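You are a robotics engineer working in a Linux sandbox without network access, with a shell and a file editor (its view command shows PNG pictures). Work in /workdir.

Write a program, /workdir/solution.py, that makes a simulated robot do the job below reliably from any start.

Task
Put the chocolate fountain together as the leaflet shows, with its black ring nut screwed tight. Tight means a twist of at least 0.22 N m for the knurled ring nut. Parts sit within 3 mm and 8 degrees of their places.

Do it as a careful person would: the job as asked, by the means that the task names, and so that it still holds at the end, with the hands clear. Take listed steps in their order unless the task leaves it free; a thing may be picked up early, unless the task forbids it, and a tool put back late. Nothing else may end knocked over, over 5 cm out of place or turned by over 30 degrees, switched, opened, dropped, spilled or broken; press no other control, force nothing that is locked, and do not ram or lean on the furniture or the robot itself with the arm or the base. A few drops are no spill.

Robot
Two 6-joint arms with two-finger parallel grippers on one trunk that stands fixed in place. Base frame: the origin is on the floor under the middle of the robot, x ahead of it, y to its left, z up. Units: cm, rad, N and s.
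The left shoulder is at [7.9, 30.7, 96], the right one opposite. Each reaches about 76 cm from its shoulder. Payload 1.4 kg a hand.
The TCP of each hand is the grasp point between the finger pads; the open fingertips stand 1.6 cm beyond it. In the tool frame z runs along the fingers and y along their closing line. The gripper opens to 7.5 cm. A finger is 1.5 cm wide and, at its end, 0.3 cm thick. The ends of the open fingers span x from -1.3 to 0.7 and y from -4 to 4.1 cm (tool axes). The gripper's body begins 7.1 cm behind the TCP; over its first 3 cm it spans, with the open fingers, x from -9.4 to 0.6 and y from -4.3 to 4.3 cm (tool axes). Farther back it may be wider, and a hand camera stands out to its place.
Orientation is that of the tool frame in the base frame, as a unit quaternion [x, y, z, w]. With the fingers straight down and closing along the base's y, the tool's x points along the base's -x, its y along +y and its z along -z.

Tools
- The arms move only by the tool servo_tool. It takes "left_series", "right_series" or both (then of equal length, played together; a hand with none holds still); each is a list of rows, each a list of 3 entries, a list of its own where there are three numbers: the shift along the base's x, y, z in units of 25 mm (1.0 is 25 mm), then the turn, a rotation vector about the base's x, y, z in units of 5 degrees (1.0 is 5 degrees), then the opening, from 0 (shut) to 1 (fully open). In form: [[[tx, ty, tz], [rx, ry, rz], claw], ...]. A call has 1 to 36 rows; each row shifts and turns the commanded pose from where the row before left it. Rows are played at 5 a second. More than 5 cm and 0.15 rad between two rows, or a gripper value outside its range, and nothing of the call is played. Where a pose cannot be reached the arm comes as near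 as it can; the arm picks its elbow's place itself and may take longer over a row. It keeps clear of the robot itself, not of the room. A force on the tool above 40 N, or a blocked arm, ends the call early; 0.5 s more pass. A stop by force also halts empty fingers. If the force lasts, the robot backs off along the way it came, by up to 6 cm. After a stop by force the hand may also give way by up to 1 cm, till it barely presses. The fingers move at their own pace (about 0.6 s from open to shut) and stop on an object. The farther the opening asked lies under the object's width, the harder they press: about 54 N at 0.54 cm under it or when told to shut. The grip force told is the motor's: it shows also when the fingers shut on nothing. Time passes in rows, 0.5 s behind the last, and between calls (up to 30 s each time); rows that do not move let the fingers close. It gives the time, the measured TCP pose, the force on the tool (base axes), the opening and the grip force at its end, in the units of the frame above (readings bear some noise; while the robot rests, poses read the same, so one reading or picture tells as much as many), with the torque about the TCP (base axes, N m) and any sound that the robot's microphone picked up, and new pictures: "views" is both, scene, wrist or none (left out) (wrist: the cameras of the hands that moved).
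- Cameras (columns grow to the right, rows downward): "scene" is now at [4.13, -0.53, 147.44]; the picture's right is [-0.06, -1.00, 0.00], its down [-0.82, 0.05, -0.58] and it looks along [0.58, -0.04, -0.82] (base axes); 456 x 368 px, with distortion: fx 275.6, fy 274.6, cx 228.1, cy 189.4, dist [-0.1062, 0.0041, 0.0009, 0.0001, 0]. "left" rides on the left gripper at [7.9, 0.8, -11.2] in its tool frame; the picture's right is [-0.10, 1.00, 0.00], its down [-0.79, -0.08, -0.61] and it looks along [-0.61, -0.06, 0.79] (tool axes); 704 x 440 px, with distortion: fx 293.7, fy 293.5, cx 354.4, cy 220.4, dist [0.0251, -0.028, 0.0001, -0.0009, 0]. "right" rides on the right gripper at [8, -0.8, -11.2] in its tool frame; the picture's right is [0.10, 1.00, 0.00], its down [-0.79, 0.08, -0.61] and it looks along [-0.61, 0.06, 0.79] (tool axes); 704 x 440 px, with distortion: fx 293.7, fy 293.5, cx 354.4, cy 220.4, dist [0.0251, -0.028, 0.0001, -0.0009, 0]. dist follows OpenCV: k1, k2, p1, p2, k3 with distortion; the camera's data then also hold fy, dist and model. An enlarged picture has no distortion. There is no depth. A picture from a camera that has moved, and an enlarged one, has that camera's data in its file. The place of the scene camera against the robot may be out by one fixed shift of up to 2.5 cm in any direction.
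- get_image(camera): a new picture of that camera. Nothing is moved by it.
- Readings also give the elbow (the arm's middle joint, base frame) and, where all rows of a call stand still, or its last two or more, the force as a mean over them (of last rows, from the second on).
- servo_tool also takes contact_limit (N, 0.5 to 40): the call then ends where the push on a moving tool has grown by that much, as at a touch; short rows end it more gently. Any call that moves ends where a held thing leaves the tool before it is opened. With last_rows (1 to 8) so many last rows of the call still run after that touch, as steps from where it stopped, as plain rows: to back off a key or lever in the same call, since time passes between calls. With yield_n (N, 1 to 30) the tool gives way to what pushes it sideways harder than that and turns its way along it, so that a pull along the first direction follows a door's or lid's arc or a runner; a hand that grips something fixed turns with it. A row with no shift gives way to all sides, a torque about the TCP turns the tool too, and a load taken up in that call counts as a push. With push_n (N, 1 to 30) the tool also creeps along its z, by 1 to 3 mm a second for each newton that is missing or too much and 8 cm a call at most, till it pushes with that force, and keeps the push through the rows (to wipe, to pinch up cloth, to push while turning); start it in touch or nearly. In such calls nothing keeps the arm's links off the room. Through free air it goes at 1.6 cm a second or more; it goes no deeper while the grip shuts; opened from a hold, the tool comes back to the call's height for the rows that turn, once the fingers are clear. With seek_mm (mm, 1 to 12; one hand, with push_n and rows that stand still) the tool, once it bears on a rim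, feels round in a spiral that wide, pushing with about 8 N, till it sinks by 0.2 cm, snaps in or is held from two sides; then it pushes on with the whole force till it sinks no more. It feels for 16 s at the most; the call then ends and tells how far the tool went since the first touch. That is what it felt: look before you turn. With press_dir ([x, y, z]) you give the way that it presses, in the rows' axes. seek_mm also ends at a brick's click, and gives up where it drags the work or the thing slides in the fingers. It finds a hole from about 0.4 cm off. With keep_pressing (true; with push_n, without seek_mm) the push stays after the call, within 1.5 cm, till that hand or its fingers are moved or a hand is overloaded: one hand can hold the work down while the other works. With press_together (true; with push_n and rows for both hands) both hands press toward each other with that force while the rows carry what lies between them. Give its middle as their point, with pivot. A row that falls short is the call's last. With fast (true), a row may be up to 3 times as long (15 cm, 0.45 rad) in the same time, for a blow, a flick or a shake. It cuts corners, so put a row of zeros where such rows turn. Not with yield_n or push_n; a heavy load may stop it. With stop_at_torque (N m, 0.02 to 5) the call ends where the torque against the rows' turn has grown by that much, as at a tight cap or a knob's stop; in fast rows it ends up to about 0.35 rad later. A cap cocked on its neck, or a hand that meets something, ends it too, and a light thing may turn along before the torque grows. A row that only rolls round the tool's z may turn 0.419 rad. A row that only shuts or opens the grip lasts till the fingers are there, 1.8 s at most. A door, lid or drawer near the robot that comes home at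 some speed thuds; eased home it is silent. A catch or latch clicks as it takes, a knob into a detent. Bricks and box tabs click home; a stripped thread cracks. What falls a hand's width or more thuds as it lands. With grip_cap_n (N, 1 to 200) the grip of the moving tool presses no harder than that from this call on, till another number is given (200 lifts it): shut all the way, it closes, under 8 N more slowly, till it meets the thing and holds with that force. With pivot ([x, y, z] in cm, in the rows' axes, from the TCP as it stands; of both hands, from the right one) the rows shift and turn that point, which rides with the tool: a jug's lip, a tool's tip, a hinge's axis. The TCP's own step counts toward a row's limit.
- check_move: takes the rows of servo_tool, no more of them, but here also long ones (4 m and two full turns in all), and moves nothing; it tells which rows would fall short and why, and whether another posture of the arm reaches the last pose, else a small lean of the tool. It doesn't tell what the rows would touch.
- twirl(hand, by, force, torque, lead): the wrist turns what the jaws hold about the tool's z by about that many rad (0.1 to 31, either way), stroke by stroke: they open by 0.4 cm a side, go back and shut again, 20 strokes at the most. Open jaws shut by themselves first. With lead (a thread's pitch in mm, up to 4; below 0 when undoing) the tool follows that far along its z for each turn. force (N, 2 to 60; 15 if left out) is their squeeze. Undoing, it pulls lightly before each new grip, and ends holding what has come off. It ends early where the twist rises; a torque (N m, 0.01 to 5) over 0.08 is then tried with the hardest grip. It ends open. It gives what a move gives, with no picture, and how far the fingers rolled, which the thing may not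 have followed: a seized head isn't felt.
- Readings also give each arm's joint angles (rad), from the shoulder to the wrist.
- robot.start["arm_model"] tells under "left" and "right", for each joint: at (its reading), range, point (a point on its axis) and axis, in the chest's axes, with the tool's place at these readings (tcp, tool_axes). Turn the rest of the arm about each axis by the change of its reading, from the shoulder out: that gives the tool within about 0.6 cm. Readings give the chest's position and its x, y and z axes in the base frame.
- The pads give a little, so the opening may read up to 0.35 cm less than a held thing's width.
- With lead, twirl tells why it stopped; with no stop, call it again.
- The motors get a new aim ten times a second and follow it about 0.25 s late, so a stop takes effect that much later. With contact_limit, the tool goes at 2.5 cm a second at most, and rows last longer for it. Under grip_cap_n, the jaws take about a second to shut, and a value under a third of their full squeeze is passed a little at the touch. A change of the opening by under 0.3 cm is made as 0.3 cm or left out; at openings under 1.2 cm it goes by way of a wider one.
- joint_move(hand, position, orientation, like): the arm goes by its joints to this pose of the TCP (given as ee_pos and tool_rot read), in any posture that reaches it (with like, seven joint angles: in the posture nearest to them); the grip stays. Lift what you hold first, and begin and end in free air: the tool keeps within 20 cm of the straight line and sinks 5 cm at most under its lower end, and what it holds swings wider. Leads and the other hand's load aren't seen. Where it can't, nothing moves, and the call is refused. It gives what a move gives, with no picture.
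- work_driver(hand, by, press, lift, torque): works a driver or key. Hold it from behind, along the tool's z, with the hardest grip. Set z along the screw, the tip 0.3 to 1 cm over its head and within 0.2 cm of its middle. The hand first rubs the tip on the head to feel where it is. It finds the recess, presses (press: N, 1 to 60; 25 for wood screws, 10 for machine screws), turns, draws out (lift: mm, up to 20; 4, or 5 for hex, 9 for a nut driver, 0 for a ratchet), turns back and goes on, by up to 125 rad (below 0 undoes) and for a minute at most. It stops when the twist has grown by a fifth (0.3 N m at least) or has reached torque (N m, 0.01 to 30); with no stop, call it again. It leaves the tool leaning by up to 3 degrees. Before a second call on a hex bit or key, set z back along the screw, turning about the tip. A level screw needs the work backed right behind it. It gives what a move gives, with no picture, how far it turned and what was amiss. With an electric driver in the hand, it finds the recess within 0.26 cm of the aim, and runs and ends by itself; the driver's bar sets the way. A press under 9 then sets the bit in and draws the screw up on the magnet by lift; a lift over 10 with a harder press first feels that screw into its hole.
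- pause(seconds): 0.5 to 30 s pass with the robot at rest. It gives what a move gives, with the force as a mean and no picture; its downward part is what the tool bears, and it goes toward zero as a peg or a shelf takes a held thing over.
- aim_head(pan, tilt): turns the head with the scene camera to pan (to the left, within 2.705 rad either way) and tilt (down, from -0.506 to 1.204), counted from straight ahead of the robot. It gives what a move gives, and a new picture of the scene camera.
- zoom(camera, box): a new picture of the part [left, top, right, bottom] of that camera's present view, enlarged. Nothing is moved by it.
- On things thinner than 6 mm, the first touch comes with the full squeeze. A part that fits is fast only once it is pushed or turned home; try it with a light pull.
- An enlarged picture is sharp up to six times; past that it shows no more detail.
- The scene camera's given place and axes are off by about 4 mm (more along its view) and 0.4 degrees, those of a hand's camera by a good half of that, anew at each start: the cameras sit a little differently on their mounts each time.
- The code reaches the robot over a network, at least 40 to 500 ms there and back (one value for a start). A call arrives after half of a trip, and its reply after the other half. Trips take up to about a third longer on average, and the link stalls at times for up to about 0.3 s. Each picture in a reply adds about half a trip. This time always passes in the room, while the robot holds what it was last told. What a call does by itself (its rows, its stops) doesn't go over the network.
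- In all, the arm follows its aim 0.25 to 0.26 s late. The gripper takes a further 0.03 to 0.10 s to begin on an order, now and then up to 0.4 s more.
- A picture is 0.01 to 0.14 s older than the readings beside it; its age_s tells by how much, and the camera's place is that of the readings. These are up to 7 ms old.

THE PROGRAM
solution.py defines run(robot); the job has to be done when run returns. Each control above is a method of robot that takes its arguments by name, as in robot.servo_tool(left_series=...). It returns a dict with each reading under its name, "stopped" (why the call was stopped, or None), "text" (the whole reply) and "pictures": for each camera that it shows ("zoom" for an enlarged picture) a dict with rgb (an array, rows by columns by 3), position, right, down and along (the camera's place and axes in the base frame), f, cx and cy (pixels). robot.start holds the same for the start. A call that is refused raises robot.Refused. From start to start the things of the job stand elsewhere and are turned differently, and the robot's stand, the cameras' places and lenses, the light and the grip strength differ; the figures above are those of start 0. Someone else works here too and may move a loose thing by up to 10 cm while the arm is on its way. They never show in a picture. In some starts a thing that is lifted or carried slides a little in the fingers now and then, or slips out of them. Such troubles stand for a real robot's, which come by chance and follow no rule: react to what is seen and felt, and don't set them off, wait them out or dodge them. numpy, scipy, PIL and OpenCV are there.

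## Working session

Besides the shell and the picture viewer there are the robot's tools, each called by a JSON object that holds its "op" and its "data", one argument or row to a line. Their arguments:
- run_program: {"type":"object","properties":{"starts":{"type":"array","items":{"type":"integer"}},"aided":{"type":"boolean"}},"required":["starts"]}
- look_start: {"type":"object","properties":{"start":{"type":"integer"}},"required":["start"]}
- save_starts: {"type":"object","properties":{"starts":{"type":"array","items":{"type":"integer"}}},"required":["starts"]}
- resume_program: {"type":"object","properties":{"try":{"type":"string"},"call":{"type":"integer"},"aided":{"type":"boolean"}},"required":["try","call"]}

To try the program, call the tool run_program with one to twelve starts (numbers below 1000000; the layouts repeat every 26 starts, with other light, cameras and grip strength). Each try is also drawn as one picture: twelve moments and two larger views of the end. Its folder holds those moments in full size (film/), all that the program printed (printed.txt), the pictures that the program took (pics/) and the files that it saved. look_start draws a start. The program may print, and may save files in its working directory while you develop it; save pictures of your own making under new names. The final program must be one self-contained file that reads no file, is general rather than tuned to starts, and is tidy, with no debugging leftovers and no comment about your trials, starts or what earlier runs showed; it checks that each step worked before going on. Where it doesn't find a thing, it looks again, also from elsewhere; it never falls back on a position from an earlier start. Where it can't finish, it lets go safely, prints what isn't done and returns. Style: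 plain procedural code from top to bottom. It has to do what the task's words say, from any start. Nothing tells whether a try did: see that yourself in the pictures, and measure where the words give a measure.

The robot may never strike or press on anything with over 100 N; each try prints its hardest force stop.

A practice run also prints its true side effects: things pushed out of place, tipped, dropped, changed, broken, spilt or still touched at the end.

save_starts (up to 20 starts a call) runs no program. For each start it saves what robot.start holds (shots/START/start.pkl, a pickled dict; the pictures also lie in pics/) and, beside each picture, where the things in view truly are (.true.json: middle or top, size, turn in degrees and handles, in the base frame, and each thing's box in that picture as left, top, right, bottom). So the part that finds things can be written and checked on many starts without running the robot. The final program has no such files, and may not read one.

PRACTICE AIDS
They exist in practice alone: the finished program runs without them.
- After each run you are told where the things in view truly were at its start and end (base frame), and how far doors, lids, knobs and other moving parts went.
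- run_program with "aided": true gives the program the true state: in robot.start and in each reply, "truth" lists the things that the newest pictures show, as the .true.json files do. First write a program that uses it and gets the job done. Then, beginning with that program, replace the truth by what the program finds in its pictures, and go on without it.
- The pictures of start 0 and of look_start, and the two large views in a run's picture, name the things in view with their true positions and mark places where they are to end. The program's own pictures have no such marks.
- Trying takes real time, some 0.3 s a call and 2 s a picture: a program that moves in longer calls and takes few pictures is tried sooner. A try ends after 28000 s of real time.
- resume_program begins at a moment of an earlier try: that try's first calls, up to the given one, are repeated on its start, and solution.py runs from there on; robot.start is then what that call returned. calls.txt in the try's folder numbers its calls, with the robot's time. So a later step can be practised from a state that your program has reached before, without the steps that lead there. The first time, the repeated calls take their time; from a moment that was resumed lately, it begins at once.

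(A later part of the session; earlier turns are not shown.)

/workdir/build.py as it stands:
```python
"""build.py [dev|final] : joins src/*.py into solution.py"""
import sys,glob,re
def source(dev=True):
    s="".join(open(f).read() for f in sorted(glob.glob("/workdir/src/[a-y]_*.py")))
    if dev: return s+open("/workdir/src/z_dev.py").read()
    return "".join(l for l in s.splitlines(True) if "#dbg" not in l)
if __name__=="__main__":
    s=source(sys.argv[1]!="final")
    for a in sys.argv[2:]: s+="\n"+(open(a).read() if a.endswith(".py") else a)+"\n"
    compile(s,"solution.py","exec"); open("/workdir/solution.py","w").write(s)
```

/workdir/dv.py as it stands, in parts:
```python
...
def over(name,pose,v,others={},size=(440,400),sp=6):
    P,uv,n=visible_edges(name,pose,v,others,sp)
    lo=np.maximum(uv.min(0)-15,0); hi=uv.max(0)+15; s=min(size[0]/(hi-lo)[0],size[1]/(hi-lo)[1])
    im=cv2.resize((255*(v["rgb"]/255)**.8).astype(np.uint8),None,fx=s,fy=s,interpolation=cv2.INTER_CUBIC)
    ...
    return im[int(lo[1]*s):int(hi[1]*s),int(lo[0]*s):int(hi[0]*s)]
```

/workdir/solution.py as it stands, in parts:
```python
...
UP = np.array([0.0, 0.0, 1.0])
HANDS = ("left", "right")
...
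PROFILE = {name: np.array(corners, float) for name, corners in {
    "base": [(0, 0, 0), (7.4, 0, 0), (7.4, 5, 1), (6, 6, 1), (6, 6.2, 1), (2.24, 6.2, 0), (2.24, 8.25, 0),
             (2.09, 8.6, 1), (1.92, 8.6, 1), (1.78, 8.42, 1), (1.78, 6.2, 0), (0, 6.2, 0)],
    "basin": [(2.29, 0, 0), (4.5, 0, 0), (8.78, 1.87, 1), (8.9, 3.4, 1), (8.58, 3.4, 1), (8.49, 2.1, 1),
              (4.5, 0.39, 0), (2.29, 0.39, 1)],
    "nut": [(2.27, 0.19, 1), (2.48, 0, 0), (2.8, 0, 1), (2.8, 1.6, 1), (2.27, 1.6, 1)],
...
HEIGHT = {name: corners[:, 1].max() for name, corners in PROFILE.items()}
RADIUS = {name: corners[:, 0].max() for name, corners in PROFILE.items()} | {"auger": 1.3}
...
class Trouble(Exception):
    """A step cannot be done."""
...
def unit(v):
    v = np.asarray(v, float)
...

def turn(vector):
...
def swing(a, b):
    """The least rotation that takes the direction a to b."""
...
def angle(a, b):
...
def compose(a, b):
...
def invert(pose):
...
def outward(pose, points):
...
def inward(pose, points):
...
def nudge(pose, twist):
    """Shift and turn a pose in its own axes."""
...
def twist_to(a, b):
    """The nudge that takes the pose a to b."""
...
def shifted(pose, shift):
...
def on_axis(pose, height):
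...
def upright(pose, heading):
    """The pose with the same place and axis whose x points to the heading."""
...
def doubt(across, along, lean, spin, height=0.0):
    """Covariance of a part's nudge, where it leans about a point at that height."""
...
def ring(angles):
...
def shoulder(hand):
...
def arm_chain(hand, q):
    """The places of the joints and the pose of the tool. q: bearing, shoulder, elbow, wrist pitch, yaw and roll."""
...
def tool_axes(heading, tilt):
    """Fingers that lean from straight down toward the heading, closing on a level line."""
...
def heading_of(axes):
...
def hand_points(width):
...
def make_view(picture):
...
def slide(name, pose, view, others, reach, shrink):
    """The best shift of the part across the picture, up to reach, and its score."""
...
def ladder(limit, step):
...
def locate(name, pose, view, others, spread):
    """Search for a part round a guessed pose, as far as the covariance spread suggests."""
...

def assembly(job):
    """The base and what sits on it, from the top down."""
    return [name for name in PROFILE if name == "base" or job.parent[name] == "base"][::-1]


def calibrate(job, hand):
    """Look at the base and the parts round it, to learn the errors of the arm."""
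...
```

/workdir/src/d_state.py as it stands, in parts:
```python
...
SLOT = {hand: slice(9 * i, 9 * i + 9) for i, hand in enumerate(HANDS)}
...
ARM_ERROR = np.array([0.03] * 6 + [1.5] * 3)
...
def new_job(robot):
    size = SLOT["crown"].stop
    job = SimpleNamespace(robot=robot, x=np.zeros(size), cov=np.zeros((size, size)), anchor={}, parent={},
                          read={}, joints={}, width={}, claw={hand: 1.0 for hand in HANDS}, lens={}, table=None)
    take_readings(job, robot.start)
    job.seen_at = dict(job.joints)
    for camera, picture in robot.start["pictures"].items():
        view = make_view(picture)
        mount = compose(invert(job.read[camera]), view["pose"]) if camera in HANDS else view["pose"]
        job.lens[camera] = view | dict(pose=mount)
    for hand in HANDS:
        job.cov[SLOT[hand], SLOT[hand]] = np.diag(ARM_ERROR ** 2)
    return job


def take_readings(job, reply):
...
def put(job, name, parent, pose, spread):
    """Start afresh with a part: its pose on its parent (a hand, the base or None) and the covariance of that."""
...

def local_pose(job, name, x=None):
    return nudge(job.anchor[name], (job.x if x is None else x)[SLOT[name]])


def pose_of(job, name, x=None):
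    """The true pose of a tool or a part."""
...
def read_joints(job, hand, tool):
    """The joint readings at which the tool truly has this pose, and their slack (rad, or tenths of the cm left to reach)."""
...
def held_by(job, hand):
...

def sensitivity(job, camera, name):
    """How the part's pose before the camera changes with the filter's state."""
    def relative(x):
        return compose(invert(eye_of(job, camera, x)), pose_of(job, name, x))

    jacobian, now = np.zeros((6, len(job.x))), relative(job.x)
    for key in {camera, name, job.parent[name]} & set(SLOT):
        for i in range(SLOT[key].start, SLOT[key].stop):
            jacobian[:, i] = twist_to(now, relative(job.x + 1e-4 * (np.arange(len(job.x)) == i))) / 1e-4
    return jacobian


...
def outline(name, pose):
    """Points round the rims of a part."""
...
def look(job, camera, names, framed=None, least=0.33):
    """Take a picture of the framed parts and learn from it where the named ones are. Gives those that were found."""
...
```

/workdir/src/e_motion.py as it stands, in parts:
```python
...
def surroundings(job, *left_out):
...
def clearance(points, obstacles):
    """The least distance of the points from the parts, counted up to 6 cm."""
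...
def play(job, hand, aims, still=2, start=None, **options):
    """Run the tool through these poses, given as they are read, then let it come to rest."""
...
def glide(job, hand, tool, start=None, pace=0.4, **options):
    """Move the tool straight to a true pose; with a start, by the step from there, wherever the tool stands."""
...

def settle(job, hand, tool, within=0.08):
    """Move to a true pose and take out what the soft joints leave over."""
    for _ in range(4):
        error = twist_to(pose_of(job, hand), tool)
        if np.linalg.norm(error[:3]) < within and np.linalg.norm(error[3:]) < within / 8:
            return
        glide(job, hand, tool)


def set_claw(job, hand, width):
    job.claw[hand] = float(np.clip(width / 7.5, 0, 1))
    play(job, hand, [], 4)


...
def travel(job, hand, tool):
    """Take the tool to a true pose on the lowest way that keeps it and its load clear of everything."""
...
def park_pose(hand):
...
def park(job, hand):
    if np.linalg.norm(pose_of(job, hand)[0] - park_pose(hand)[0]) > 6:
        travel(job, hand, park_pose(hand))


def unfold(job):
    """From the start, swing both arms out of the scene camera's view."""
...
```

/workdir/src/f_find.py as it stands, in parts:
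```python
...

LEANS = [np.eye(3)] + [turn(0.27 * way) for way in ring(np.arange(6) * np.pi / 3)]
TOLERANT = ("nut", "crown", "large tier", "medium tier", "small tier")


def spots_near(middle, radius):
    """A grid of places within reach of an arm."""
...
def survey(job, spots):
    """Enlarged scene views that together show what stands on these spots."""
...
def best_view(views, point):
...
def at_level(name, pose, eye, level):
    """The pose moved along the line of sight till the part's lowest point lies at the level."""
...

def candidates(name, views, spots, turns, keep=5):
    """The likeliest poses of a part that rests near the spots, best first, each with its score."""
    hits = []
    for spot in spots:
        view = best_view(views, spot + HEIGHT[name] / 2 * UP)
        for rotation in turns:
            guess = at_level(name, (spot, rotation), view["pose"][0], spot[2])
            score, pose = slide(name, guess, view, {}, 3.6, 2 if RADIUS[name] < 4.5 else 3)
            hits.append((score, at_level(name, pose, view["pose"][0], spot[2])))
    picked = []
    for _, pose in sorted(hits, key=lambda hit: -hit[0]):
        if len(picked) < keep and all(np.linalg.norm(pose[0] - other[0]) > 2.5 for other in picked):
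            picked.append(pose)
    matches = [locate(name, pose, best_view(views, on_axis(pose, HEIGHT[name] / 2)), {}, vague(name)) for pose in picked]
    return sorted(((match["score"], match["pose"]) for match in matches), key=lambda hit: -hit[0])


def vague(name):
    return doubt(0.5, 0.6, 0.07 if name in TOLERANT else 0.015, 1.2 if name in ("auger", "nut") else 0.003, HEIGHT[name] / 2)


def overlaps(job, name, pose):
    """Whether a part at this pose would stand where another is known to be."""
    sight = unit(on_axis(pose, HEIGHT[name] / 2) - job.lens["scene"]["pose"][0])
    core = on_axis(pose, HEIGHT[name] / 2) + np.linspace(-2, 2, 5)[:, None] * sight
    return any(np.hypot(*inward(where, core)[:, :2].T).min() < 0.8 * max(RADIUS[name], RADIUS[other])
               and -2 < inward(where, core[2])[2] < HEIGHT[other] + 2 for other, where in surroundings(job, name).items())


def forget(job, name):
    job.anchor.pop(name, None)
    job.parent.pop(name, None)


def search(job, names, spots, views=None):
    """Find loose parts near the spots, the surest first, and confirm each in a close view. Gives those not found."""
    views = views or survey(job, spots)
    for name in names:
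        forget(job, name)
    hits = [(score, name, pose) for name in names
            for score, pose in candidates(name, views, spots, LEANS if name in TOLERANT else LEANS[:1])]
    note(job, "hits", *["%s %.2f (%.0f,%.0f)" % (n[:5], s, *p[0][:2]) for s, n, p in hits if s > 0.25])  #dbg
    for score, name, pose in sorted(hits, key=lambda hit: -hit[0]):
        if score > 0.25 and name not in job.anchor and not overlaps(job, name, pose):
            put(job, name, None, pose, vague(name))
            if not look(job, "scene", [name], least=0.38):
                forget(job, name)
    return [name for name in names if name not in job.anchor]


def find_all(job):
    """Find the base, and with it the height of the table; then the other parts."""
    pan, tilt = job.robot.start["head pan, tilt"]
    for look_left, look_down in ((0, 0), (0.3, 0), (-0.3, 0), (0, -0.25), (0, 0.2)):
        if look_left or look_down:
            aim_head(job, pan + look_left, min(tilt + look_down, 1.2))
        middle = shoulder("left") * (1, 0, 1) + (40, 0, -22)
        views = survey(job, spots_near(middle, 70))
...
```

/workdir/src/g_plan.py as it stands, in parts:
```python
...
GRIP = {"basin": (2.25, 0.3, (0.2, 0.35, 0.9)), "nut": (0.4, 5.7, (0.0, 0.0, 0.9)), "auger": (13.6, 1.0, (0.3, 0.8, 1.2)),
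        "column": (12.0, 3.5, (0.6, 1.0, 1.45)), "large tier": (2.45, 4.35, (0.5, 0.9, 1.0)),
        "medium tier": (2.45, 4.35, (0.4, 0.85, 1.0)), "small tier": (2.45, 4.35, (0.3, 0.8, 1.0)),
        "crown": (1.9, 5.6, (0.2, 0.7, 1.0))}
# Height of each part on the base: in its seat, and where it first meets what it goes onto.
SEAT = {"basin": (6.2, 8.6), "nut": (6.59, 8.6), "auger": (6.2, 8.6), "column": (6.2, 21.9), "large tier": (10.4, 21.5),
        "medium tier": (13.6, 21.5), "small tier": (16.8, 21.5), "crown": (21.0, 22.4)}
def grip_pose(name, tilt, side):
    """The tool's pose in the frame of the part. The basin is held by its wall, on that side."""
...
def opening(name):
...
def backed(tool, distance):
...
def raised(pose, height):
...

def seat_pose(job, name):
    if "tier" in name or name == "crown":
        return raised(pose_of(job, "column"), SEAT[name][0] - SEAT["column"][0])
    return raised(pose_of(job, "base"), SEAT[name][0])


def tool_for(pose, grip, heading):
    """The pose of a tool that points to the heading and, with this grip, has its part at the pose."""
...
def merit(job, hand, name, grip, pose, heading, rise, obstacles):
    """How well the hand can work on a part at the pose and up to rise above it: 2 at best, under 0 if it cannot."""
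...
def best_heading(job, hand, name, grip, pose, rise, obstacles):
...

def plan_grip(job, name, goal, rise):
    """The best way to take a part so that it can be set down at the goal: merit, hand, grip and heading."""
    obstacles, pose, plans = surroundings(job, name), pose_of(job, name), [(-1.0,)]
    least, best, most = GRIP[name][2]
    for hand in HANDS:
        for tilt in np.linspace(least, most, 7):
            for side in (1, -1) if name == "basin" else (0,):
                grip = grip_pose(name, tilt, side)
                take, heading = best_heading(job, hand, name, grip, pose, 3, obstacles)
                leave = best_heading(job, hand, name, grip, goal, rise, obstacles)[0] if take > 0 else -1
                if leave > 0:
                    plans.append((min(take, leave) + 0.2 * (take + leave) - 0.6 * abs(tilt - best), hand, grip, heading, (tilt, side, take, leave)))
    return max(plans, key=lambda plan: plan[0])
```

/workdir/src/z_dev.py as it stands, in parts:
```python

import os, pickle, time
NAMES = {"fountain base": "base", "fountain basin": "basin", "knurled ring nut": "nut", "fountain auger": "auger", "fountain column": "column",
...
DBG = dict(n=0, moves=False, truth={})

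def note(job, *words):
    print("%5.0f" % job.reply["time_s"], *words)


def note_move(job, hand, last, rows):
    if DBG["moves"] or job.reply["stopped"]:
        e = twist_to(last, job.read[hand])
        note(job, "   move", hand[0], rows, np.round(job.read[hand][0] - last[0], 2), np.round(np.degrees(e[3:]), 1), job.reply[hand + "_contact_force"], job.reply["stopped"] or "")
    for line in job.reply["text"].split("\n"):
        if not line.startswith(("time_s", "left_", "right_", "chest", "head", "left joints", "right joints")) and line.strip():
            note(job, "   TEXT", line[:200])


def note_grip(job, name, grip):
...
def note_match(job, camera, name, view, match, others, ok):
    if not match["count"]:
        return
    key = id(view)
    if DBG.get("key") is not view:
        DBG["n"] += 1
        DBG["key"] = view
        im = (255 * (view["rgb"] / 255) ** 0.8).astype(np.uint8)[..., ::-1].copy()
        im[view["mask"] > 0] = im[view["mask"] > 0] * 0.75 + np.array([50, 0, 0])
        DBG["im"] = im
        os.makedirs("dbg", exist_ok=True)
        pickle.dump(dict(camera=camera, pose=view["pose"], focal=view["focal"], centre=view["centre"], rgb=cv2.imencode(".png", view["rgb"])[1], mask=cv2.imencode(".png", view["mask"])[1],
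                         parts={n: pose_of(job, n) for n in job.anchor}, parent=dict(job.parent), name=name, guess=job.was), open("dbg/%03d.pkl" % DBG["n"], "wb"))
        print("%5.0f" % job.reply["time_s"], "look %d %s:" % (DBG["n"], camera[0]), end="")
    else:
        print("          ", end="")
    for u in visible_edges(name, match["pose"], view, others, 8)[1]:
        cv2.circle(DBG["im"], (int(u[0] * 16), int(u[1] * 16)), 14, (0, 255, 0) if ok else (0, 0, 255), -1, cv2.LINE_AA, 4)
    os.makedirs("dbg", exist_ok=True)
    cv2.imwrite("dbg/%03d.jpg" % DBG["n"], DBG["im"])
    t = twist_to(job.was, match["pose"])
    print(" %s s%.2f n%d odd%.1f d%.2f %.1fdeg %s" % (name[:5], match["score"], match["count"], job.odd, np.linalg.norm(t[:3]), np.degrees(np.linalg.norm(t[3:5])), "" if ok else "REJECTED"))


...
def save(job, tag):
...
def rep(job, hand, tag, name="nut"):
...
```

```bash
cd /workdir; cp -r src tmp/src_v1; python - <<'E'
s=open("src/d_state.py").read()
s=s.replace('''read={}, joints={}, width={}, claw={hand: 1.0 for hand in HANDS}, lens={}, table=None)''','''read={}, joints={}, width={}, claw={hand: 1.0 for hand in HANDS}, lens={}, table=None,
                          calibrated=set(), spots=[], taken=None)''')
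s=s.replace('''    for hand in HANDS:
        job.cov[SLOT[hand], SLOT[hand]] = np.diag(ARM_ERROR ** 2)
    return job''','''    return job''')
s=s.replace('''def local_pose(job''','''def loosen(job, name, across, along, lean, spin=0.0, height=0.0):
    """Allow for a part having moved by about so much."""
    job.cov[SLOT[name], SLOT[name]] += doubt(across, along, lean, spin, height)


def local_pose(job''')
s=s.replace('''def sensitivity(job''','''def assembly(job):
    """The base and what sits on it, from the top down."""
    return [name for name in PROFILE if name == "base" or job.parent.get(name) == "base"][::-1]


def sensitivity(job''')
open("src/d_state.py","w").write(s)

s=open("src/e_motion.py").read()
s=s.replace('''def settle(job, hand, tool, within=0.08):
    """Move to a true pose and take out what the soft joints leave over."""
    for _ in range(4):''','''def settle(job, hand, tool, within=0.12):
    """Move to a true pose and take out what the soft joints leave over."""
    for _ in range(3):''')
s=s.replace('''def set_claw(job''','''def within_reach(job, hand, tools):
    """The first of these poses that the tool can take."""
    for tool in tools:
        if read_joints(job, hand, tool)[1] > 0.04:
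            return tool
    raise Trouble(f"the {hand} arm cannot reach there")


def set_claw(job''')
s=s.replace('''    if np.linalg.norm(pose_of(job, hand)[0] - park_pose(hand)[0]) > 6:
        travel(job, hand, park_pose(hand))''','''    """Take a hand out of the scene camera's view, but keep a load over the table, where it came from."""
    if held_by(job, hand):
        travel(job, hand, within_reach(job, hand, [shifted(job.taken, rise * UP) for rise in (8, 5, 3)]))
    elif np.linalg.norm(pose_of(job, hand)[0] - park_pose(hand)[0]) > 8:
        travel(job, hand, park_pose(hand))''')
open("src/e_motion.py","w").write(s)

s=open("src/f_find.py").read()
head=s[:s.index("def candidates(")]
head=head.replace('''LEANS = [np.eye(3)] + [turn(0.27 * way) for way in ring(np.arange(6) * np.pi / 3)]
TOLERANT = ("nut", "crown", "large tier", "medium tier", "small tier")
''','''SQUAT = ("nut", "crown", "large tier", "medium tier", "small tier")


def leans(tilt, count):
    return [turn(tilt * way) for way in ring(np.arange(count) * 2 * np.pi / count)]


def stances(name, thorough):
    """Ways a part may rest: upright or, if it is squat, propped on the edge of a board."""
    if name not in SQUAT:
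        return [np.eye(3)]
    return [np.eye(3)] + (leans(0.18, 6) + leans(0.36, 12) if thorough else leans(0.27, 6))
''')
tail='''def vague(name):
    return doubt(0.5, 0.6, 0.07 if name in SQUAT else 0.015, 1.2 if name in ("auger", "nut") else 0.003, HEIGHT[name] / 2)


def overlaps(job, name, pose):
    """Whether a part at this pose would stand where another is known to be."""
    sight = unit(on_axis(pose, HEIGHT[name] / 2) - job.lens["scene"]["pose"][0])
    core = on_axis(pose, HEIGHT[name] / 2) + np.linspace(-2, 2, 5)[:, None] * sight
    return any(np.hypot(*inward(where, core)[:, :2].T).min() < 0.8 * max(RADIUS[name], RADIUS[other])
               and -2 < inward(where, core[2])[2] < HEIGHT[other] + 2 for other, where in surroundings(job, name).items())


def candidates(name, views, spots, thorough):
    """The likeliest poses of a part that rests near the spots, best first, each with its score."""
    hits = []
    for spot in spots:
        view = best_view(views, spot + HEIGHT[name] / 2 * UP)
        for rotation in stances(name, thorough):
            guess = at_level(name, (spot, rotation), view["pose"][0], spot[2])
            score, pose = slide(name, guess, view, {}, 3.6, 2 if RADIUS[name] < 4.5 else 3)
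            hits.append((score, at_level(name, pose, view["pose"][0], spot[2])))
    picked = []
    for _, pose in sorted(hits, key=lambda hit: -hit[0]):
        if len(picked) < (20 if thorough else 5) and all(np.linalg.norm(pose[0] - other[0]) > 2.5 for other in picked):
            picked.append(pose)
    matches = [locate(name, pose, best_view(views, on_axis(pose, HEIGHT[name] / 2)), {}, vague(name)) for pose in picked]
    return sorted(((match["score"], match["pose"]) for match in matches if match["score"] > 0.25), key=lambda hit: -hit[0])


def confirm(job, name, pose):
    """Whether a close view shows a loose part at about this pose. If not, it is forgotten."""
    put(job, name, None, pose, vague(name))
    if look(job, "scene", [name], least=0.36):
        return True
    del job.anchor[name], job.parent[name]
    return False


def search(job, names, spots):
    """Look for loose parts near the spots, the surest first."""
    views = survey(job, spots)
    for thorough in (False, True):
        hits = [(score, name, pose) for name in names if name not in job.anchor
                for score, pose in candidates(name, views, spots, thorough)]
        note(job, "hits", *["%s %.2f (%.0f,%.0f)" % (n[:5], s, *p[0][:2]) for s, n, p in hits if s > 0.3])  #dbg
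        for _, name, pose in sorted(hits, key=lambda hit: -hit[0]):
            if name not in job.anchor and not overlaps(job, name, pose):
                confirm(job, name, pose)


def base_in_sight(job):
    return bool({"base", "basin"} & set(look(job, "scene", assembly(job), least=0.36)))


def search_base(job, spots):
    """Look for the base near the spots, or for the basin once that covers it."""
    mark, rise = ("basin", SEAT["basin"][0]) if "basin" in assembly(job) else ("base", 0)
    last = job.anchor.get("base")
    for _, pose in candidates(mark, survey(job, spots), spots + rise * UP, False):
        note(job, "base hit %.2f" % _, np.round(pose[0], 1))  #dbg
        put(job, "base", None, raised(pose, -rise), vague("base"))
        if base_in_sight(job):
            job.table = job.table or pose_of(job, "base")[0][2]
            return True
        put(job, "base", None, last or pose, vague("base"))
    return False


def aim_head(job, pan, tilt):
    """Turn the head. The scene camera's own errors turn with it, so all that it has seen grows a little less sure."""
    reply = job.robot.aim_head(pan=pan, tilt=tilt)
    job.lens["scene"] = make_view(reply["pictures"]["scene"])
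    shift = np.zeros((len(job.x), 3))
    for hand in HANDS:
        shift[SLOT[hand]][6:] = np.eye(3)
    for name in job.anchor:
        if job.parent[name] is None:
            shift[SLOT[name]][:3] = job.anchor[name][1].T
    job.cov += 0.4 ** 2 * shift @ shift.T
    take_readings(job, reply)


def glances(job):
    """Yield once as the head stands, then once for each of a few other ways to turn it."""
    yield
    pan, tilt = job.robot.start["head pan, tilt"]
    for left, down in ((0.3, 0), (-0.3, 0), (0, -0.25), (0, 0)):
        aim_head(job, pan + left, tilt + down)
        yield


def find_base(job):
    """See that the base is where it was, else search for it."""
    if job.table:
        loosen(job, "base", 0.2, 0.02, 0.001)
        if base_in_sight(job):
            return
    middle = np.array([shoulder("left")[0] + 40, 0, job.table or shoulder("left")[2] - 22])
    spots = np.concatenate([spots_near(middle + level * UP, 42) for level in ([0] if job.table else ladder(12, 4))])
    if not any(search_base(job, spots) for _ in glances(job)):
        raise Trouble("the base is not to be seen")
    if "basin" not in assembly(job):
        job.spots += [(pose_of(job, "base")[0] + 5 * way, np.eye(3)) for way in ring(np.arange(6) * np.pi / 3)]


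def find_parts(job, wanted):
    """See that the loose parts are where they were, else search for them: nearby, then all over the table."""
    last = {name: pose_of(job, name) for name in SEAT if name in job.anchor and job.parent[name] is None}
    for name in [name for name, pose in last.items() if not confirm(job, name, pose)]:
        search(job, [name], spots_near(np.r_[last[name][0][:2], job.table + 0.5], 15))
    everywhere = spots_near(np.array([shoulder("left")[0] + 40, 0, job.table + 0.5]), 70)
    for _ in glances(job):
        missing = [name for name in SEAT if name not in job.anchor and (name == wanted or name not in last)]
        if missing:
            search(job, missing, everywhere)
        if all(name in job.anchor for name in missing):
            break
    for name in last.keys() - job.anchor.keys():
        put(job, name, None, last[name], vague(name))
    if any(name not in job.anchor for name in missing):
        raise Trouble("not to be seen: " + ", ".join(name for name in missing if name not in job.anchor))
'''
open("src/f_find.py","w").write(head+tail)

s=open("src/g_plan.py").read()
s=s[:s.index("def plan_grip(")]+'''def plan_grip(job, name, pose, goal, rise):
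    """The best way to take a part at the pose and set it down at the goal from rise above. None if there is none."""
    obstacles, plans = surroundings(job, name), []
    least, best, most = GRIP[name][2]
    for hand in HANDS:
        for tilt in np.linspace(least, most, 7):
            for side in (1, -1) if name == "basin" else (0,):
                grip = grip_pose(name, tilt, side)
                take, heading = best_heading(job, hand, name, grip, pose, 3, obstacles)
                leave = best_heading(job, hand, name, grip, goal, rise, obstacles)[0] if take > 0 else -1
                if leave > 0:
                    plans.append((min(take, leave) + 0.2 * (take + leave) - 0.6 * abs(tilt - best), (hand, grip, heading)))
    return max(plans, key=lambda plan: plan[0])[1] if plans else None


def free_spots(job, name):
    """Flat places where something has stood and this part has room now, the roomiest first."""
    obstacles = surroundings(job, name)
    rooms = [min(clearance(outline(name, raised(spot, lift)), obstacles) for lift in (0, 3, 6, 9)) for spot in job.spots]
    return [job.spots[i] for i in np.argsort(np.negative(rooms), kind="stable") if rooms[i] > 2]


def plan_way(job, name):
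    """A grip that gets a part to its seat or, failing that, to a spot from which another grip does; and that spot."""
    pose, seat, rise = pose_of(job, name), seat_pose(job, name), entry(name) + 2
    plan = plan_grip(job, name, pose, seat, rise)
    if plan:
        return plan, None
    for spot in free_spots(job, name):
        plan = plan_grip(job, name, spot, seat, rise) and plan_grip(job, name, pose, spot, 3)
        if plan:
            return plan, spot
    raise Trouble(f"no hand can bring the {name} to its seat")
'''
s=s.replace('''def seat_pose(job''','''def entry(name):
    return SEAT[name][1] - SEAT[name][0]


def seat_pose(job''')
s=s.replace('"crown": (1.9, 5.6,','"crown": (1.9, 5.5,')
open("src/g_plan.py","w").write(s)
E
cat > src/h_steps.py <<'E'


# ---------------------------------------------------------------- taking a part

def calibrate(job, hand):
    """Look at the base and the parts round it, to learn the errors of the arm."""
    job.cov[SLOT[hand], SLOT[hand]] += np.diag(ARM_ERROR ** 2)
    base = pose_of(job, "base")[0]
    away = unit((base - shoulder(hand)) * (1, 1, 0))
    marks = [name for name in ("base", "basin", "large tier", "medium tier", "small tier", "column") if name in job.anchor]
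    if "basin" in assembly(job):
        marks.remove("base")
    tools = [(base - short * away + 24 * UP, tool_axes(np.arctan2(away[1], away[0]), 0.1 + short / 60)) for short in range(14, 44, 4)]
    for tool in [tool for tool in tools if read_joints(job, hand, tool)[1] > 0.25][:3:2]:
        travel(job, hand, tool)
        if look(job, hand, marks, least=0.4):
            job.calibrated.add(hand)
            break
    park(job, hand)
    find_base(job)
    if np.linalg.norm(pose_of(job, "base")[0] - base) > 1 or hand not in job.calibrated:
        job.calibrated.discard(hand)
        raise Trouble(f"the {hand} camera did not find the base where it was")


def review(job, wanted):
    """With the arms out of the way, see where everything is, and make sure that the arms' errors are known."""
    for hand in HANDS:
        park(job, hand)
    find_base(job)
    if not any(held_by(job, hand) for hand in HANDS):
        find_parts(job, wanted)
        for hand in HANDS:
            if hand not in job.calibrated:
                calibrate(job, hand)


def holds(job, hand, name):
    return job.width[hand] > max(0.4 * GRIP[name][1], GRIP[name][1] - 0.8)


def see_load(job, hand, name):
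    """See how the held part lies in the fingers, in which it may have slid."""
    for slid in (0.1, 0.6, 1.0):
        loosen(job, name, slid / 2, slid, slid / 5, slid / 5, GRIP[name][0])
        if holds(job, hand, name) and look(job, hand, [name]):
            return
    raise Trouble(f"the {name} is not in the fingers as it should be")


def reach_for(job, hand, name, grip, heading):
    """Bring the open fingers round a part, looking at it on the way."""
    job.claw[hand] = opening(name) / 7.5
    tool = tool_for(pose_of(job, name), grip, heading)
    travel(job, hand, within_reach(job, hand, [backed(tool, distance) for distance in (10, 7, 4)]))
    for distance, within in ((3, 0.25), (0, 0.12)):
        loosen(job, job.parent[name] or name, 0.3, 0.05, 0.002)
        if not look(job, hand, [name]):
            loosen(job, job.parent[name] or name, 0.8, 0.5, 0.02)
            if not look(job, hand, [name], least=0.4):
                raise Trouble(f"the {hand} camera does not find the {name}")
        settle(job, hand, backed(tool_for(pose_of(job, name), grip, heading), distance), within)


def lift_clear(job, hand, name):
    """Draw the held part up off the fountain, if it is on it."""
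    if "basin" in assembly(job) or name == "basin":
        seat = seat_pose(job, name)
        place = inward(seat, pose_of(job, name)[0])
        if np.hypot(*place[:2]) < 3 and place[2] < entry(name) + 1:
            glide(job, hand, shifted(pose_of(job, hand), (entry(name) + 1.8 - place[2]) * seat[1][:, 2]), pace=0.25)


def take(job, hand, name, grip, heading):
    """Grip a part and lift it."""
    note(job, "TAKE", name, hand, "tilt %.2f heading %.2f" % (angle(grip[1][:, 2], -UP), heading), np.round(pose_of(job, name)[0], 1))  #dbg
    reach_for(job, hand, name, grip, heading)
    pose = pose_of(job, name)
    set_claw(job, hand, 0)
    note(job, "grip", job.width[hand], job.reply[hand + "_gripper_force"])  #dbg
    if not holds(job, hand, name):
        raise Trouble(f"the fingers missed the {name}")
    if job.parent[name] is None and name != "auger" and angle(pose[1][:, 2], UP) < 0.05:
        job.spots.append(pose)
    job.taken = pose_of(job, hand)
    put(job, name, hand, compose(invert(job.taken), pose), doubt(0.2, 0.15, 0.04, 0.04, GRIP[name][0]))
    glide(job, hand, shifted(job.taken, 3 * pose[1][:, 2]))
    lift_clear(job, hand, name)
    see_load(job, hand, name)
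    note_grip(job, name, grip)  #dbg


# ---------------------------------------------------------------- setting it down

def carry(job, hand, name, goal, rise):
    """Bring the held part upright over a goal, some way more than rise above it."""
    grip = invert(local_pose(job, name))
    worth, heading = best_heading(job, hand, name, grip, goal, rise + 2, surroundings(job))
    note(job, "carry merit %.2f heading %.2f" % (worth, heading))  #dbg
    if worth < 0:
        raise Trouble(f"the {name} cannot be set down as it is held")
    travel(job, hand, within_reach(job, hand, [tool_for(raised(goal, rise + gap), grip, heading) for gap in (4, 3, 2)]))
    see_load(job, hand, name)
    note_grip(job, name, grip)  #dbg


def see_seat(job, hand, name):
    """See how the held part stands to the fountain."""
    stack = assembly(job)
    for moved in (0.05, 0.7):
        loosen(job, "base", moved, moved / 5, 0.001)
        found = look(job, "scene", stack + [name]) + look(job, hand, [name] + stack, [name, stack[0]])
        if set(found) & set(stack):
            note(job, "off", np.round(inward(seat_pose(job, name), pose_of(job, name)[0]), 2))  #dbg
            return
    raise Trouble("the fountain is not where it was")


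def height_over(job, name, goal):
    return inward(goal, pose_of(job, name)[0])[2]


def descend(job, hand, name, goal, floor, free):
    """Lower the held part toward a goal, steering it while it is higher than free.

    It stops at the height floor, or where it stays behind the command. Gives by how much it does.
    """
    lags = []
    while (height := height_over(job, name, goal)) > floor:
        tool = pose_of(job, hand)
        if height > free:
            centred = tool_for(raised(goal, height), invert(local_pose(job, name)), heading_of(tool[1]))
            tool = nudge(tool, 0.6 * twist_to(tool, centred))
        step = 1.0 if 3.6 < height < entry(name) - 1.5 else 0.4
        glide(job, hand, shifted(tool, -step * goal[1][:, 2]))
        lags.append(step - height + height_over(job, name, goal))
        note_step(job, hand, name, goal)  #dbg
        pressed = np.cumsum(lags[:-4:-1]).max()
        if pressed > (0.6 if len(lags) > 3 else 1.0) or sum(lags) > 3:
            return pressed
    return 0.0


def swivel(job, hand, pose, grip, first, last, sink=0.0, step=0.135, **options):
    """Swing the hand round a part's axis from one heading to another."""
    shares = np.linspace(0, 1, int(np.ceil(abs(last - first) / step + 1e-6)) + 1)
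    tools = [tool_for(raised(pose, -sink * share), grip, first + share * (last - first)) for share in shares]
    aims = [arm_chain(hand, read_joints(job, hand, tool)[0])[1] for tool in tools]
    return play(job, hand, aims[1:], start=aims[0], **options)


def swing_range(job, hand, name, grip, pose, heading, span):
    """The headings, counter-clockwise end first, between which the hand can swing round a part."""
    obstacles, ends = surroundings(job, name), []
    for way in (0.1, -0.1):
        end = heading
        while abs(end - heading) < span - 0.05 and merit(job, hand, name, grip, pose, end + way, 1, obstacles) > 0.5:
            end += way
        ends.append(end)
    return ends


def wiggle(job, hand, name, goal):
    """Turn a part that bears on something to and fro, till it sinks. The auger has to meet its six-sided pin."""
    height, heading, grip = height_over(job, name, goal), heading_of(pose_of(job, hand)[1]), invert(local_pose(job, name))
    pose, now = raised(goal, height), heading
    for end in swing_range(job, hand, name, grip, pose, heading, 0.7 if name == "auger" else 0.2):
        while abs(end - now) > 0.05:
            swivel(job, hand, pose, grip, now, now := now + 0.1 * np.sign(end - now), step=0.06)
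            note_step(job, hand, name, goal, "w")  #dbg
            if height_over(job, name, goal) < height - 0.3:
                return True
    return False


def press_home(job, hand, name, goal, free, enough):
    """Lower the held part till it bears, and work it down if that is too high. Tells whether it is down."""
    for _ in range(3):
        pressed = descend(job, hand, name, goal, -1.5, free)
        height = height_over(job, name, goal)
        sank = height > enough and wiggle(job, hand, name, goal)
        ease = max(pressed - height + height_over(job, name, goal), 0)
        glide(job, hand, shifted(pose_of(job, hand), ease * goal[1][:, 2]))
        note(job, "pressed %.2f at %.2f" % (pressed, height), "sank" if sank else "", job.reply[hand + "_mean force"])  #dbg
        if not sank:
            break
    return height_over(job, name, goal) < enough


def insert(job, hand, name):
    """Put the held part onto the fountain; the nut as far as its thread."""
    carry(job, hand, name, seat_pose(job, name), entry(name))
    for part in {"auger", "column"} & set(assembly(job)):
        loosen(job, part, 0.01, 0.01, 0.008)
    free = {"auger": 2.1, "column": 2.6}.get(name, entry(name) + 0.1)
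    for _ in range(4):
        see_seat(job, hand, name)
        seat = seat_pose(job, name)
        hover = raised(seat, min(height_over(job, name, seat), entry(name) + 2.5))
        settle(job, hand, tool_for(hover, invert(local_pose(job, name)), heading_of(pose_of(job, hand)[1])), 0.3)
        descend(job, hand, name, seat, entry(name) + 1.2, free)
        see_seat(job, hand, name)
        if press_home(job, hand, name, seat_pose(job, name), free, 1.35 if name == "nut" else 0.7):
            return
        lift_clear(job, hand, name)
        see_load(job, hand, name)
    raise Trouble(f"the {name} does not go down to its seat")


def back_off(job, hand):
    tool = pose_of(job, hand)
    glide(job, hand, within_reach(job, hand, [backed(tool, distance) for distance in (5, 4, 3)] + [shifted(tool, 3 * UP)]))


def release(job, hand, name):
    """Leave the held part on the fountain."""
    pose = compose(invert(pose_of(job, "base")), pose_of(job, name))
    set_claw(job, hand, opening(name))
    put(job, name, "base", (pose[0] * UP, swing(pose[1][:, 2], UP) @ pose[1]), doubt(0.04, 0.3, 0.015, 0.05))
    back_off(job, hand)


def check_seat(job, hand, name, most):
    """See that a part sits upright on the fountain, and at most so far above its seat."""
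    loosen(job, "base", 0.15, 0.02, 0.001)
    if name not in look(job, hand, assembly(job), [name]):
        park(job, hand)
        if name not in look(job, "scene", assembly(job), [name]):
            raise Trouble(f"the {name} is not to be seen in its seat")
    off = twist_to(seat_pose(job, name), upright(pose_of(job, name), 0))
    note(job, "SEATED", name, np.round(off[:3], 2), "%.1f deg" % np.degrees(np.hypot(*off[3:5])))  #dbg
    if off[2] > most or np.hypot(*off[:2]) > 0.25 or np.hypot(*off[3:5]) > 0.12:
        raise Trouble(f"the {name} is not in its seat")


def set_aside(job, hand, name, spots):
    """Stand the held part on the first of these spots that the hand can serve."""
    grip, obstacles = invert(local_pose(job, name)), surroundings(job)
    spot = next((spot for spot in spots if best_heading(job, hand, name, grip, spot, 2, obstacles)[0] > 0), None)
    if spot is None:
        raise Trouble(f"no room to set the {name} down")
    carry(job, hand, name, spot, 0)
    press_home(job, hand, name, spot, 1.0, np.inf)
    pose = pose_of(job, name)
    set_claw(job, hand, opening(name))
    put(job, name, None, pose, vague(name))
    back_off(job, hand)


def mount(job, name):
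    """Take a part and put it on the fountain, by way of the table if one grip cannot do it."""
    hand = job.parent.get(name)
    while hand not in HANDS:
        (hand, grip, heading), spot = plan_way(job, name)
        take(job, hand, name, grip, heading)
        if spot:
            set_aside(job, hand, name, [spot])
            review(job, name)
            hand = None
    insert(job, hand, name)
    release(job, hand, name)
    check_seat(job, hand, name, 1.3 if name == "nut" else 0.25)


# ---------------------------------------------------------------- the ring nut

STIFF, TIGHT = 0.18, 0.3  # N m beyond the joints' friction


def grip_nut(job, hand, grip, heading):
    """Let the nut go, swing the hand to the heading, look, and grip again. Gives the nut's height over its seat."""
    set_claw(job, hand, opening("nut"))
    height = local_pose(job, "nut")[0][2]
    put(job, "nut", "base", (height * UP, np.eye(3)), doubt(0.03, 0.12, 0.015, 0.5))
    swivel(job, hand, pose_of(job, "nut"), grip, heading_of(pose_of(job, hand)[1]), heading)
    for moved in (0.06, 0.5):
        loosen(job, "base", moved, 0.02, 0.001)
        if "nut" in look(job, hand, ["basin", "nut", "base"], ["nut"]):
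            height = local_pose(job, "nut")[0][2]
            settle(job, hand, tool_for(raised(pose_of(job, "base"), height), grip, heading), 0.15)
            set_claw(job, hand, 0)
            return height - SEAT["nut"][0]
    raise Trouble("the nut is not to be seen on its thread")


def turn_nut(job, hand, grip, first, last, sink, **options):
    """Turn the gripped nut with a little push. Tells whether the whole stroke was made."""
    pose = raised(pose_of(job, "base"), local_pose(job, "nut")[0][2])
    glide(job, hand, shifted(pose_of(job, hand), -sink * UP), still=0)
    whole = swivel(job, hand, pose, grip, first, last, **options)
    rep(job, hand, "turn z %.2f lean %.1f" % (local_pose(job, "nut")[0][2] - SEAT["nut"][0], np.degrees(angle(local_pose(job, "nut")[1][:, 2], UP))))  #dbg
    if whole:
        glide(job, hand, shifted(pose_of(job, hand), sink * UP), still=0)
    return whole


def screw_nut(job, name):
    """Turn the nut down its thread, stroke by stroke, till it has twice borne the full twist in its seat."""
    plan = plan_grip(job, name, pose_of(job, name), pose_of(job, name), 3)
    if not plan:
        raise Trouble("no hand can turn the nut")
    hand, grip, heading = plan
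    reach_for(job, hand, name, grip, heading)
    first, last = swing_range(job, hand, name, grip, pose_of(job, name), heading, 1.4)
    note(job, "SCREW", hand, "tilt %.2f range %.2f %.2f" % (angle(grip[1][:, 2], -UP), first, last))  #dbg
    stops = 0
    for _ in range(int(120 / max(first - last, 1))):
        height = grip_nut(job, hand, grip, first)
        if turn_nut(job, hand, grip, first, last, 0.3, stop_at_torque=STIFF):
            continue
        stops += 1
        if height > 0.25 and stops % 2 == 0:
            # Stiff while it is still high: it is cocked, so undo it and begin anew.
            for _ in range(int(42 * (1 - height) / (first - last)) + 1):
                grip_nut(job, hand, grip, last)
                turn_nut(job, hand, grip, last, first, 0.0)
        elif height <= 0.25 and all(grip_nut(job, hand, grip, heading + 0.2) < 0.15 and not turn_nut(
                job, hand, grip, heading + 0.2, heading - 0.15, 0.8, step=0.012, stop_at_torque=TIGHT) for _ in range(2)):
            set_claw(job, hand, opening(name))
            back_off(job, hand)
            return check_seat(job, hand, name, 0.15)
        if stops > 5:
            break
    raise Trouble("the nut does not come tight")


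# ---------------------------------------------------------------- the whole job

def recover(job, name, keep):
    """After trouble, get the hands clear. A part still held stays in the hand, or with keep false is set down."""
    for hand in HANDS:
        if held_by(job, hand) and holds(job, hand, name):
            lift_clear(job, hand, name)
            if not keep:
                set_aside(job, hand, name, free_spots(job, name))
        elif np.linalg.norm(pose_of(job, hand)[0] - park_pose(hand)[0]) > 8:
            if held_by(job, hand):
                put(job, name, None, (np.r_[pose_of(job, name)[0][:2], job.table], np.eye(3)), vague(name))
            job.calibrated.discard(hand)
            set_claw(job, hand, opening(name))
            if clearance(outward(pose_of(job, hand), hand_points(job.width[hand])), surroundings(job)) < 2.5:
                back_off(job, hand)


def persist(job, step, name):
    """Do a step; where it goes wrong, look round and try again."""
    for attempt in range(8):
        try:
            if attempt:
                recover(job, name, attempt % 2)
            review(job, name)
            return step(job, name)
        except (Trouble, job.robot.Refused) as trouble:
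            print(f"{name}: {trouble}")
            note(job, "TROUBLE", traceback.format_exc()[-600:] if not isinstance(trouble, Trouble) else "")  #dbg
    raise Trouble(f"giving up on the {name}")


def inspect(job, name):
    """With the hands away, see that the finished fountain stands whole."""
    if name not in look(job, "scene", assembly(job), [name]):
        raise Trouble(f"the {name} is not to be seen in its seat")
    note(job, "FINAL", *["%s %.2f" % (n[:5], height_over(job, n, seat_pose(job, n))) for n in SEAT])  #dbg
    for part in SEAT:
        if height_over(job, part, seat_pose(job, part)) > 0.3:
            print(f"The {part} seems to stand too high.")


def run(robot):
    job = new_job(robot)
    steps = [(mount, name) for name in SEAT] + [(inspect, "crown")]
    steps.insert(2, (screw_nut, "nut"))
    try:
        unfold(job)
        while steps:
            save(job, "%d" % len(steps))  #dbg
            persist(job, *steps[0])
            steps.pop(0)
        print("The fountain is together and its nut is tight.")
    except (Trouble, robot.Refused) as trouble:
        print(f"Stopped, {trouble}. Not done: " + ", ".join(f"{step.__name__} ({name})" for step, name in steps))
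        try:
            recover(job, steps[0][1], False)
            for hand in HANDS:
                park(job, hand)
        except (Trouble, robot.Refused) as trouble:
            print(f"The hands are not clear: {trouble}")
    summary(job)  #dbg
E
python - <<'E'
s=open("/workdir/src/z_dev.py").read()
s=s.replace("import os, pickle, time","import os, pickle, time, traceback")
s=s.replace('''def note(job, *words):
    print("%5.0f" % job.reply["time_s"], *words)
''','''LOG = []


def log(*words, end="\\n"):
    with open("log.txt", "a") as f:
        f.write(" ".join(str(w) for w in words) + end)


def note(job, *words):
    log("%5.0f" % job.reply["time_s"], *words)
    if words[0] in ("TROUBLE", "FINAL"):
        print("%5.0f" % job.reply["time_s"], *words)


def note_step(job, hand, name, goal, tag=""):
    t = twist_to(goal, upright(pose_of(job, name), 0))
    note(job, "   step" + tag, np.round(t[:3], 2).tolist(), "%.1fdeg" % np.degrees(np.hypot(*t[3:5])), job.reply.get(hand + "_mean force"))


def summary(job):
    print("sim %.0f s, looks %d" % (job.reply["time_s"], DBG["n"]))
''')
s=s.replace('        print("%5.0f" % job.reply["time_s"], "look %d %s:"','        log("%5.0f" % job.reply["time_s"], "look %d %s:"').replace('        print("          ", end="")','        log("          ", end="")').replace('    print(" %s s%.2f','    log(" %s s%.2f')
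s=s.replace('''    if DBG["moves"] or job.reply["stopped"]:''','''    DBG["calls"] = DBG.get("calls", 0) + 1
    if DBG["moves"] or job.reply["stopped"]:''')
s=s.replace('''    for line in job.reply["text"].split("\\n"):''','''    for line in job.reply["text"].split("\\n"):''')
open("/workdir/src/z_dev.py","w").write(s)
E
python build.py dev && python -m pyflakes solution.py 2>&1 | head
```

```text
python3.13: No module named pyflakes
```

```bash
cd /workdir; python - <<'E'
s=open("src/h_steps.py").read()
s=s.replace('''    if "basin" in assembly(job) or name == "basin":
        seat = seat_pose(job, name)
        place = inward(seat, pose_of(job, name)[0])
        if np.hypot(*place[:2]) < 3 and place[2] < entry(name) + 1:
            glide(job, hand, shifted(pose_of(job, hand), (entry(name) + 1.8 - place[2]) * seat[1][:, 2]), pace=0.25)
''','''    seat = seat_pose(job, name)
    place = inward(seat, pose_of(job, name)[0])
    if np.hypot(*place[:2]) < 3 and place[2] < entry(name) + 1:
        glide(job, hand, shifted(pose_of(job, hand), (entry(name) + 1.8 - place[2]) * seat[1][:, 2]), pace=0.25)
''')
s=s.replace('''            raise Trouble(f"the {name} is not to be seen in its seat")
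    off =''','''            put(job, name, None, pose_of(job, name), vague(name))
            raise Trouble(f"the {name} is not to be seen in its seat")
    off =''')
s=s.replace('''    stops = 0
''','''    middle, stops = (first + last) / 2, 0
''')
s=s.replace('''all(grip_nut(job, hand, grip, heading + 0.2) < 0.15 and not turn_nut(
                job, hand, grip, heading + 0.2, heading - 0.15, 0.8,''','''all(grip_nut(job, hand, grip, middle + 0.2) < 0.15 and not turn_nut(
                job, hand, grip, middle + 0.2, middle - 0.15, 0.8,''')
s=s.replace('''            back_off(job, hand)
            return check_seat(job, hand, name, 0.15)
''','''            return back_off(job, hand)
''')
open("src/h_steps.py","w").write(s)
E
python build.py dev
```

```text
(no output)
```

{"op": "run_program", "data": {
  "starts": [0,11],
  "aided": true
}}

```text
start 0: the program ran to its end; ended at 949 s after 618 calls; force stops 0; side effects: none; picture: runs/020_start0/film.png
truly, at the start (base frame, cm): fountain base middle [45.9, -1.3, 78.3], turned -111.0 degrees; fountain basin middle [59.4, 28.8, 76.7], turned -88.0 degrees; fountain auger middle [57.4, -37.9, 82.8], turned -86.0 degrees; fountain column middle [77.2, -35.1, 82.1], turned -124.0 degrees; large fountain tier middle [63.4, -21.5, 77.1], turned -3.0 degrees; medium fountain tier middle [44.2, -26.1, 77.1], turned 12.0 degrees; small fountain tier middle [40.4, -41.6, 76.8], turned 161.0 degrees; fountain crown middle [44.8, 37.3, 76.6], turned 21.0 degrees; knurled ring nut middle [40.1, 20.8, 75.8], turned 113.0 degrees; green peg board middle [55.4, -30.5, 75.3], turned -86.0 degrees; green draining board middle [54.6, 28.7, 74.5], turned -88.0 degrees
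truly, at the end (base frame, cm): fountain base middle [46.3, -1.2, 78.3], turned -116.0 degrees; fountain basin middle [46.5, -1.3, 81.9], turned -124.0 degrees; fountain auger middle [46.5, -1.3, 88.0], turned -2.0 degrees; fountain column middle [46.5, -1.3, 88.3], turned -84.0 degrees; large fountain tier middle [46.6, -1.3, 86.5], turned 103.0 degrees; medium fountain tier middle [46.6, -1.3, 89.7], turned 31.0 degrees; small fountain tier middle [46.6, -1.3, 92.9], turned -98.0 degrees; fountain crown middle [46.5, -1.3, 96.6], turned -27.0 degrees; knurled ring nut middle [46.5, -1.3, 81.4], turned 84.0 degrees
large tier: the large tier cannot be set down as it is held
  642 TROUBLE 
large tier: the large tier cannot be set down as it is held
  645 TROUBLE 
  948 FINAL basin -0.02 nut 0.00 auger 0.02 colum 0.03 large -0.02 mediu -0.02 small -0.02 crown 0.01
The fountain is together and its nut is tight.
sim 948 s, looks 158

start 11: the program ran to its end; ended at 1039 s after 632 calls; force stops 0; side effects: none; picture: runs/020_start11/film.png
truly, at the start (base frame, cm): fountain base middle [56.1, 13.6, 78.3], turned 92.0 degrees; fountain basin middle [57.9, 37.9, 76.7], turned 78.0 degrees; fountain auger middle [51.4, -19.8, 82.8], turned -90.0 degrees; fountain column middle [76.6, -18.3, 82.1], turned 100.0 degrees; large fountain tier middle [63.9, -7.4, 77.1], turned 16.0 degrees; medium fountain tier middle [37.4, -1.1, 76.9], turned 139.0 degrees; small fountain tier middle [42.4, -16.8, 77.1], turned 101.0 degrees; fountain crown middle [43.5, 55.8, 76.3], turned -141.0 degrees; knurled ring nut middle [38.1, 37.7, 75.8], turned 162.0 degrees; green draining board middle [50.2, 43.3, 74.5], turned -77.0 degrees; green peg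 board middle [49.9, -12.3, 75.3], turned -90.0 degrees
truly, at the end (base frame, cm): fountain base middle [55.9, 13.6, 78.3], turned 92.0 degrees; fountain basin middle [55.7, 13.5, 81.9], turned 69.0 degrees; fountain auger middle [55.6, 13.6, 88.0], turned -29.0 degrees; fountain column middle [55.6, 13.5, 88.3], turned 144.0 degrees; large fountain tier middle [55.7, 13.6, 86.5], turned 32.0 degrees; medium fountain tier middle [55.7, 13.5, 89.7], turned 154.0 degrees; small fountain tier middle [55.7, 13.6, 92.9], turned 134.0 degrees; fountain crown middle [55.6, 13.6, 96.6], turned 146.0 degrees; knurled ring nut middle [55.6, 13.6, 81.4], turned 128.0 degrees
basin: the left camera does not find the basin
   89 TROUBLE 
 1038 FINAL basin -0.00 nut -0.01 auger 0.04 colum 0.01 large -0.03 mediu -0.02 small -0.02 crown -0.02
The fountain is together and its nut is tight.
sim 1038 s, looks 165
```

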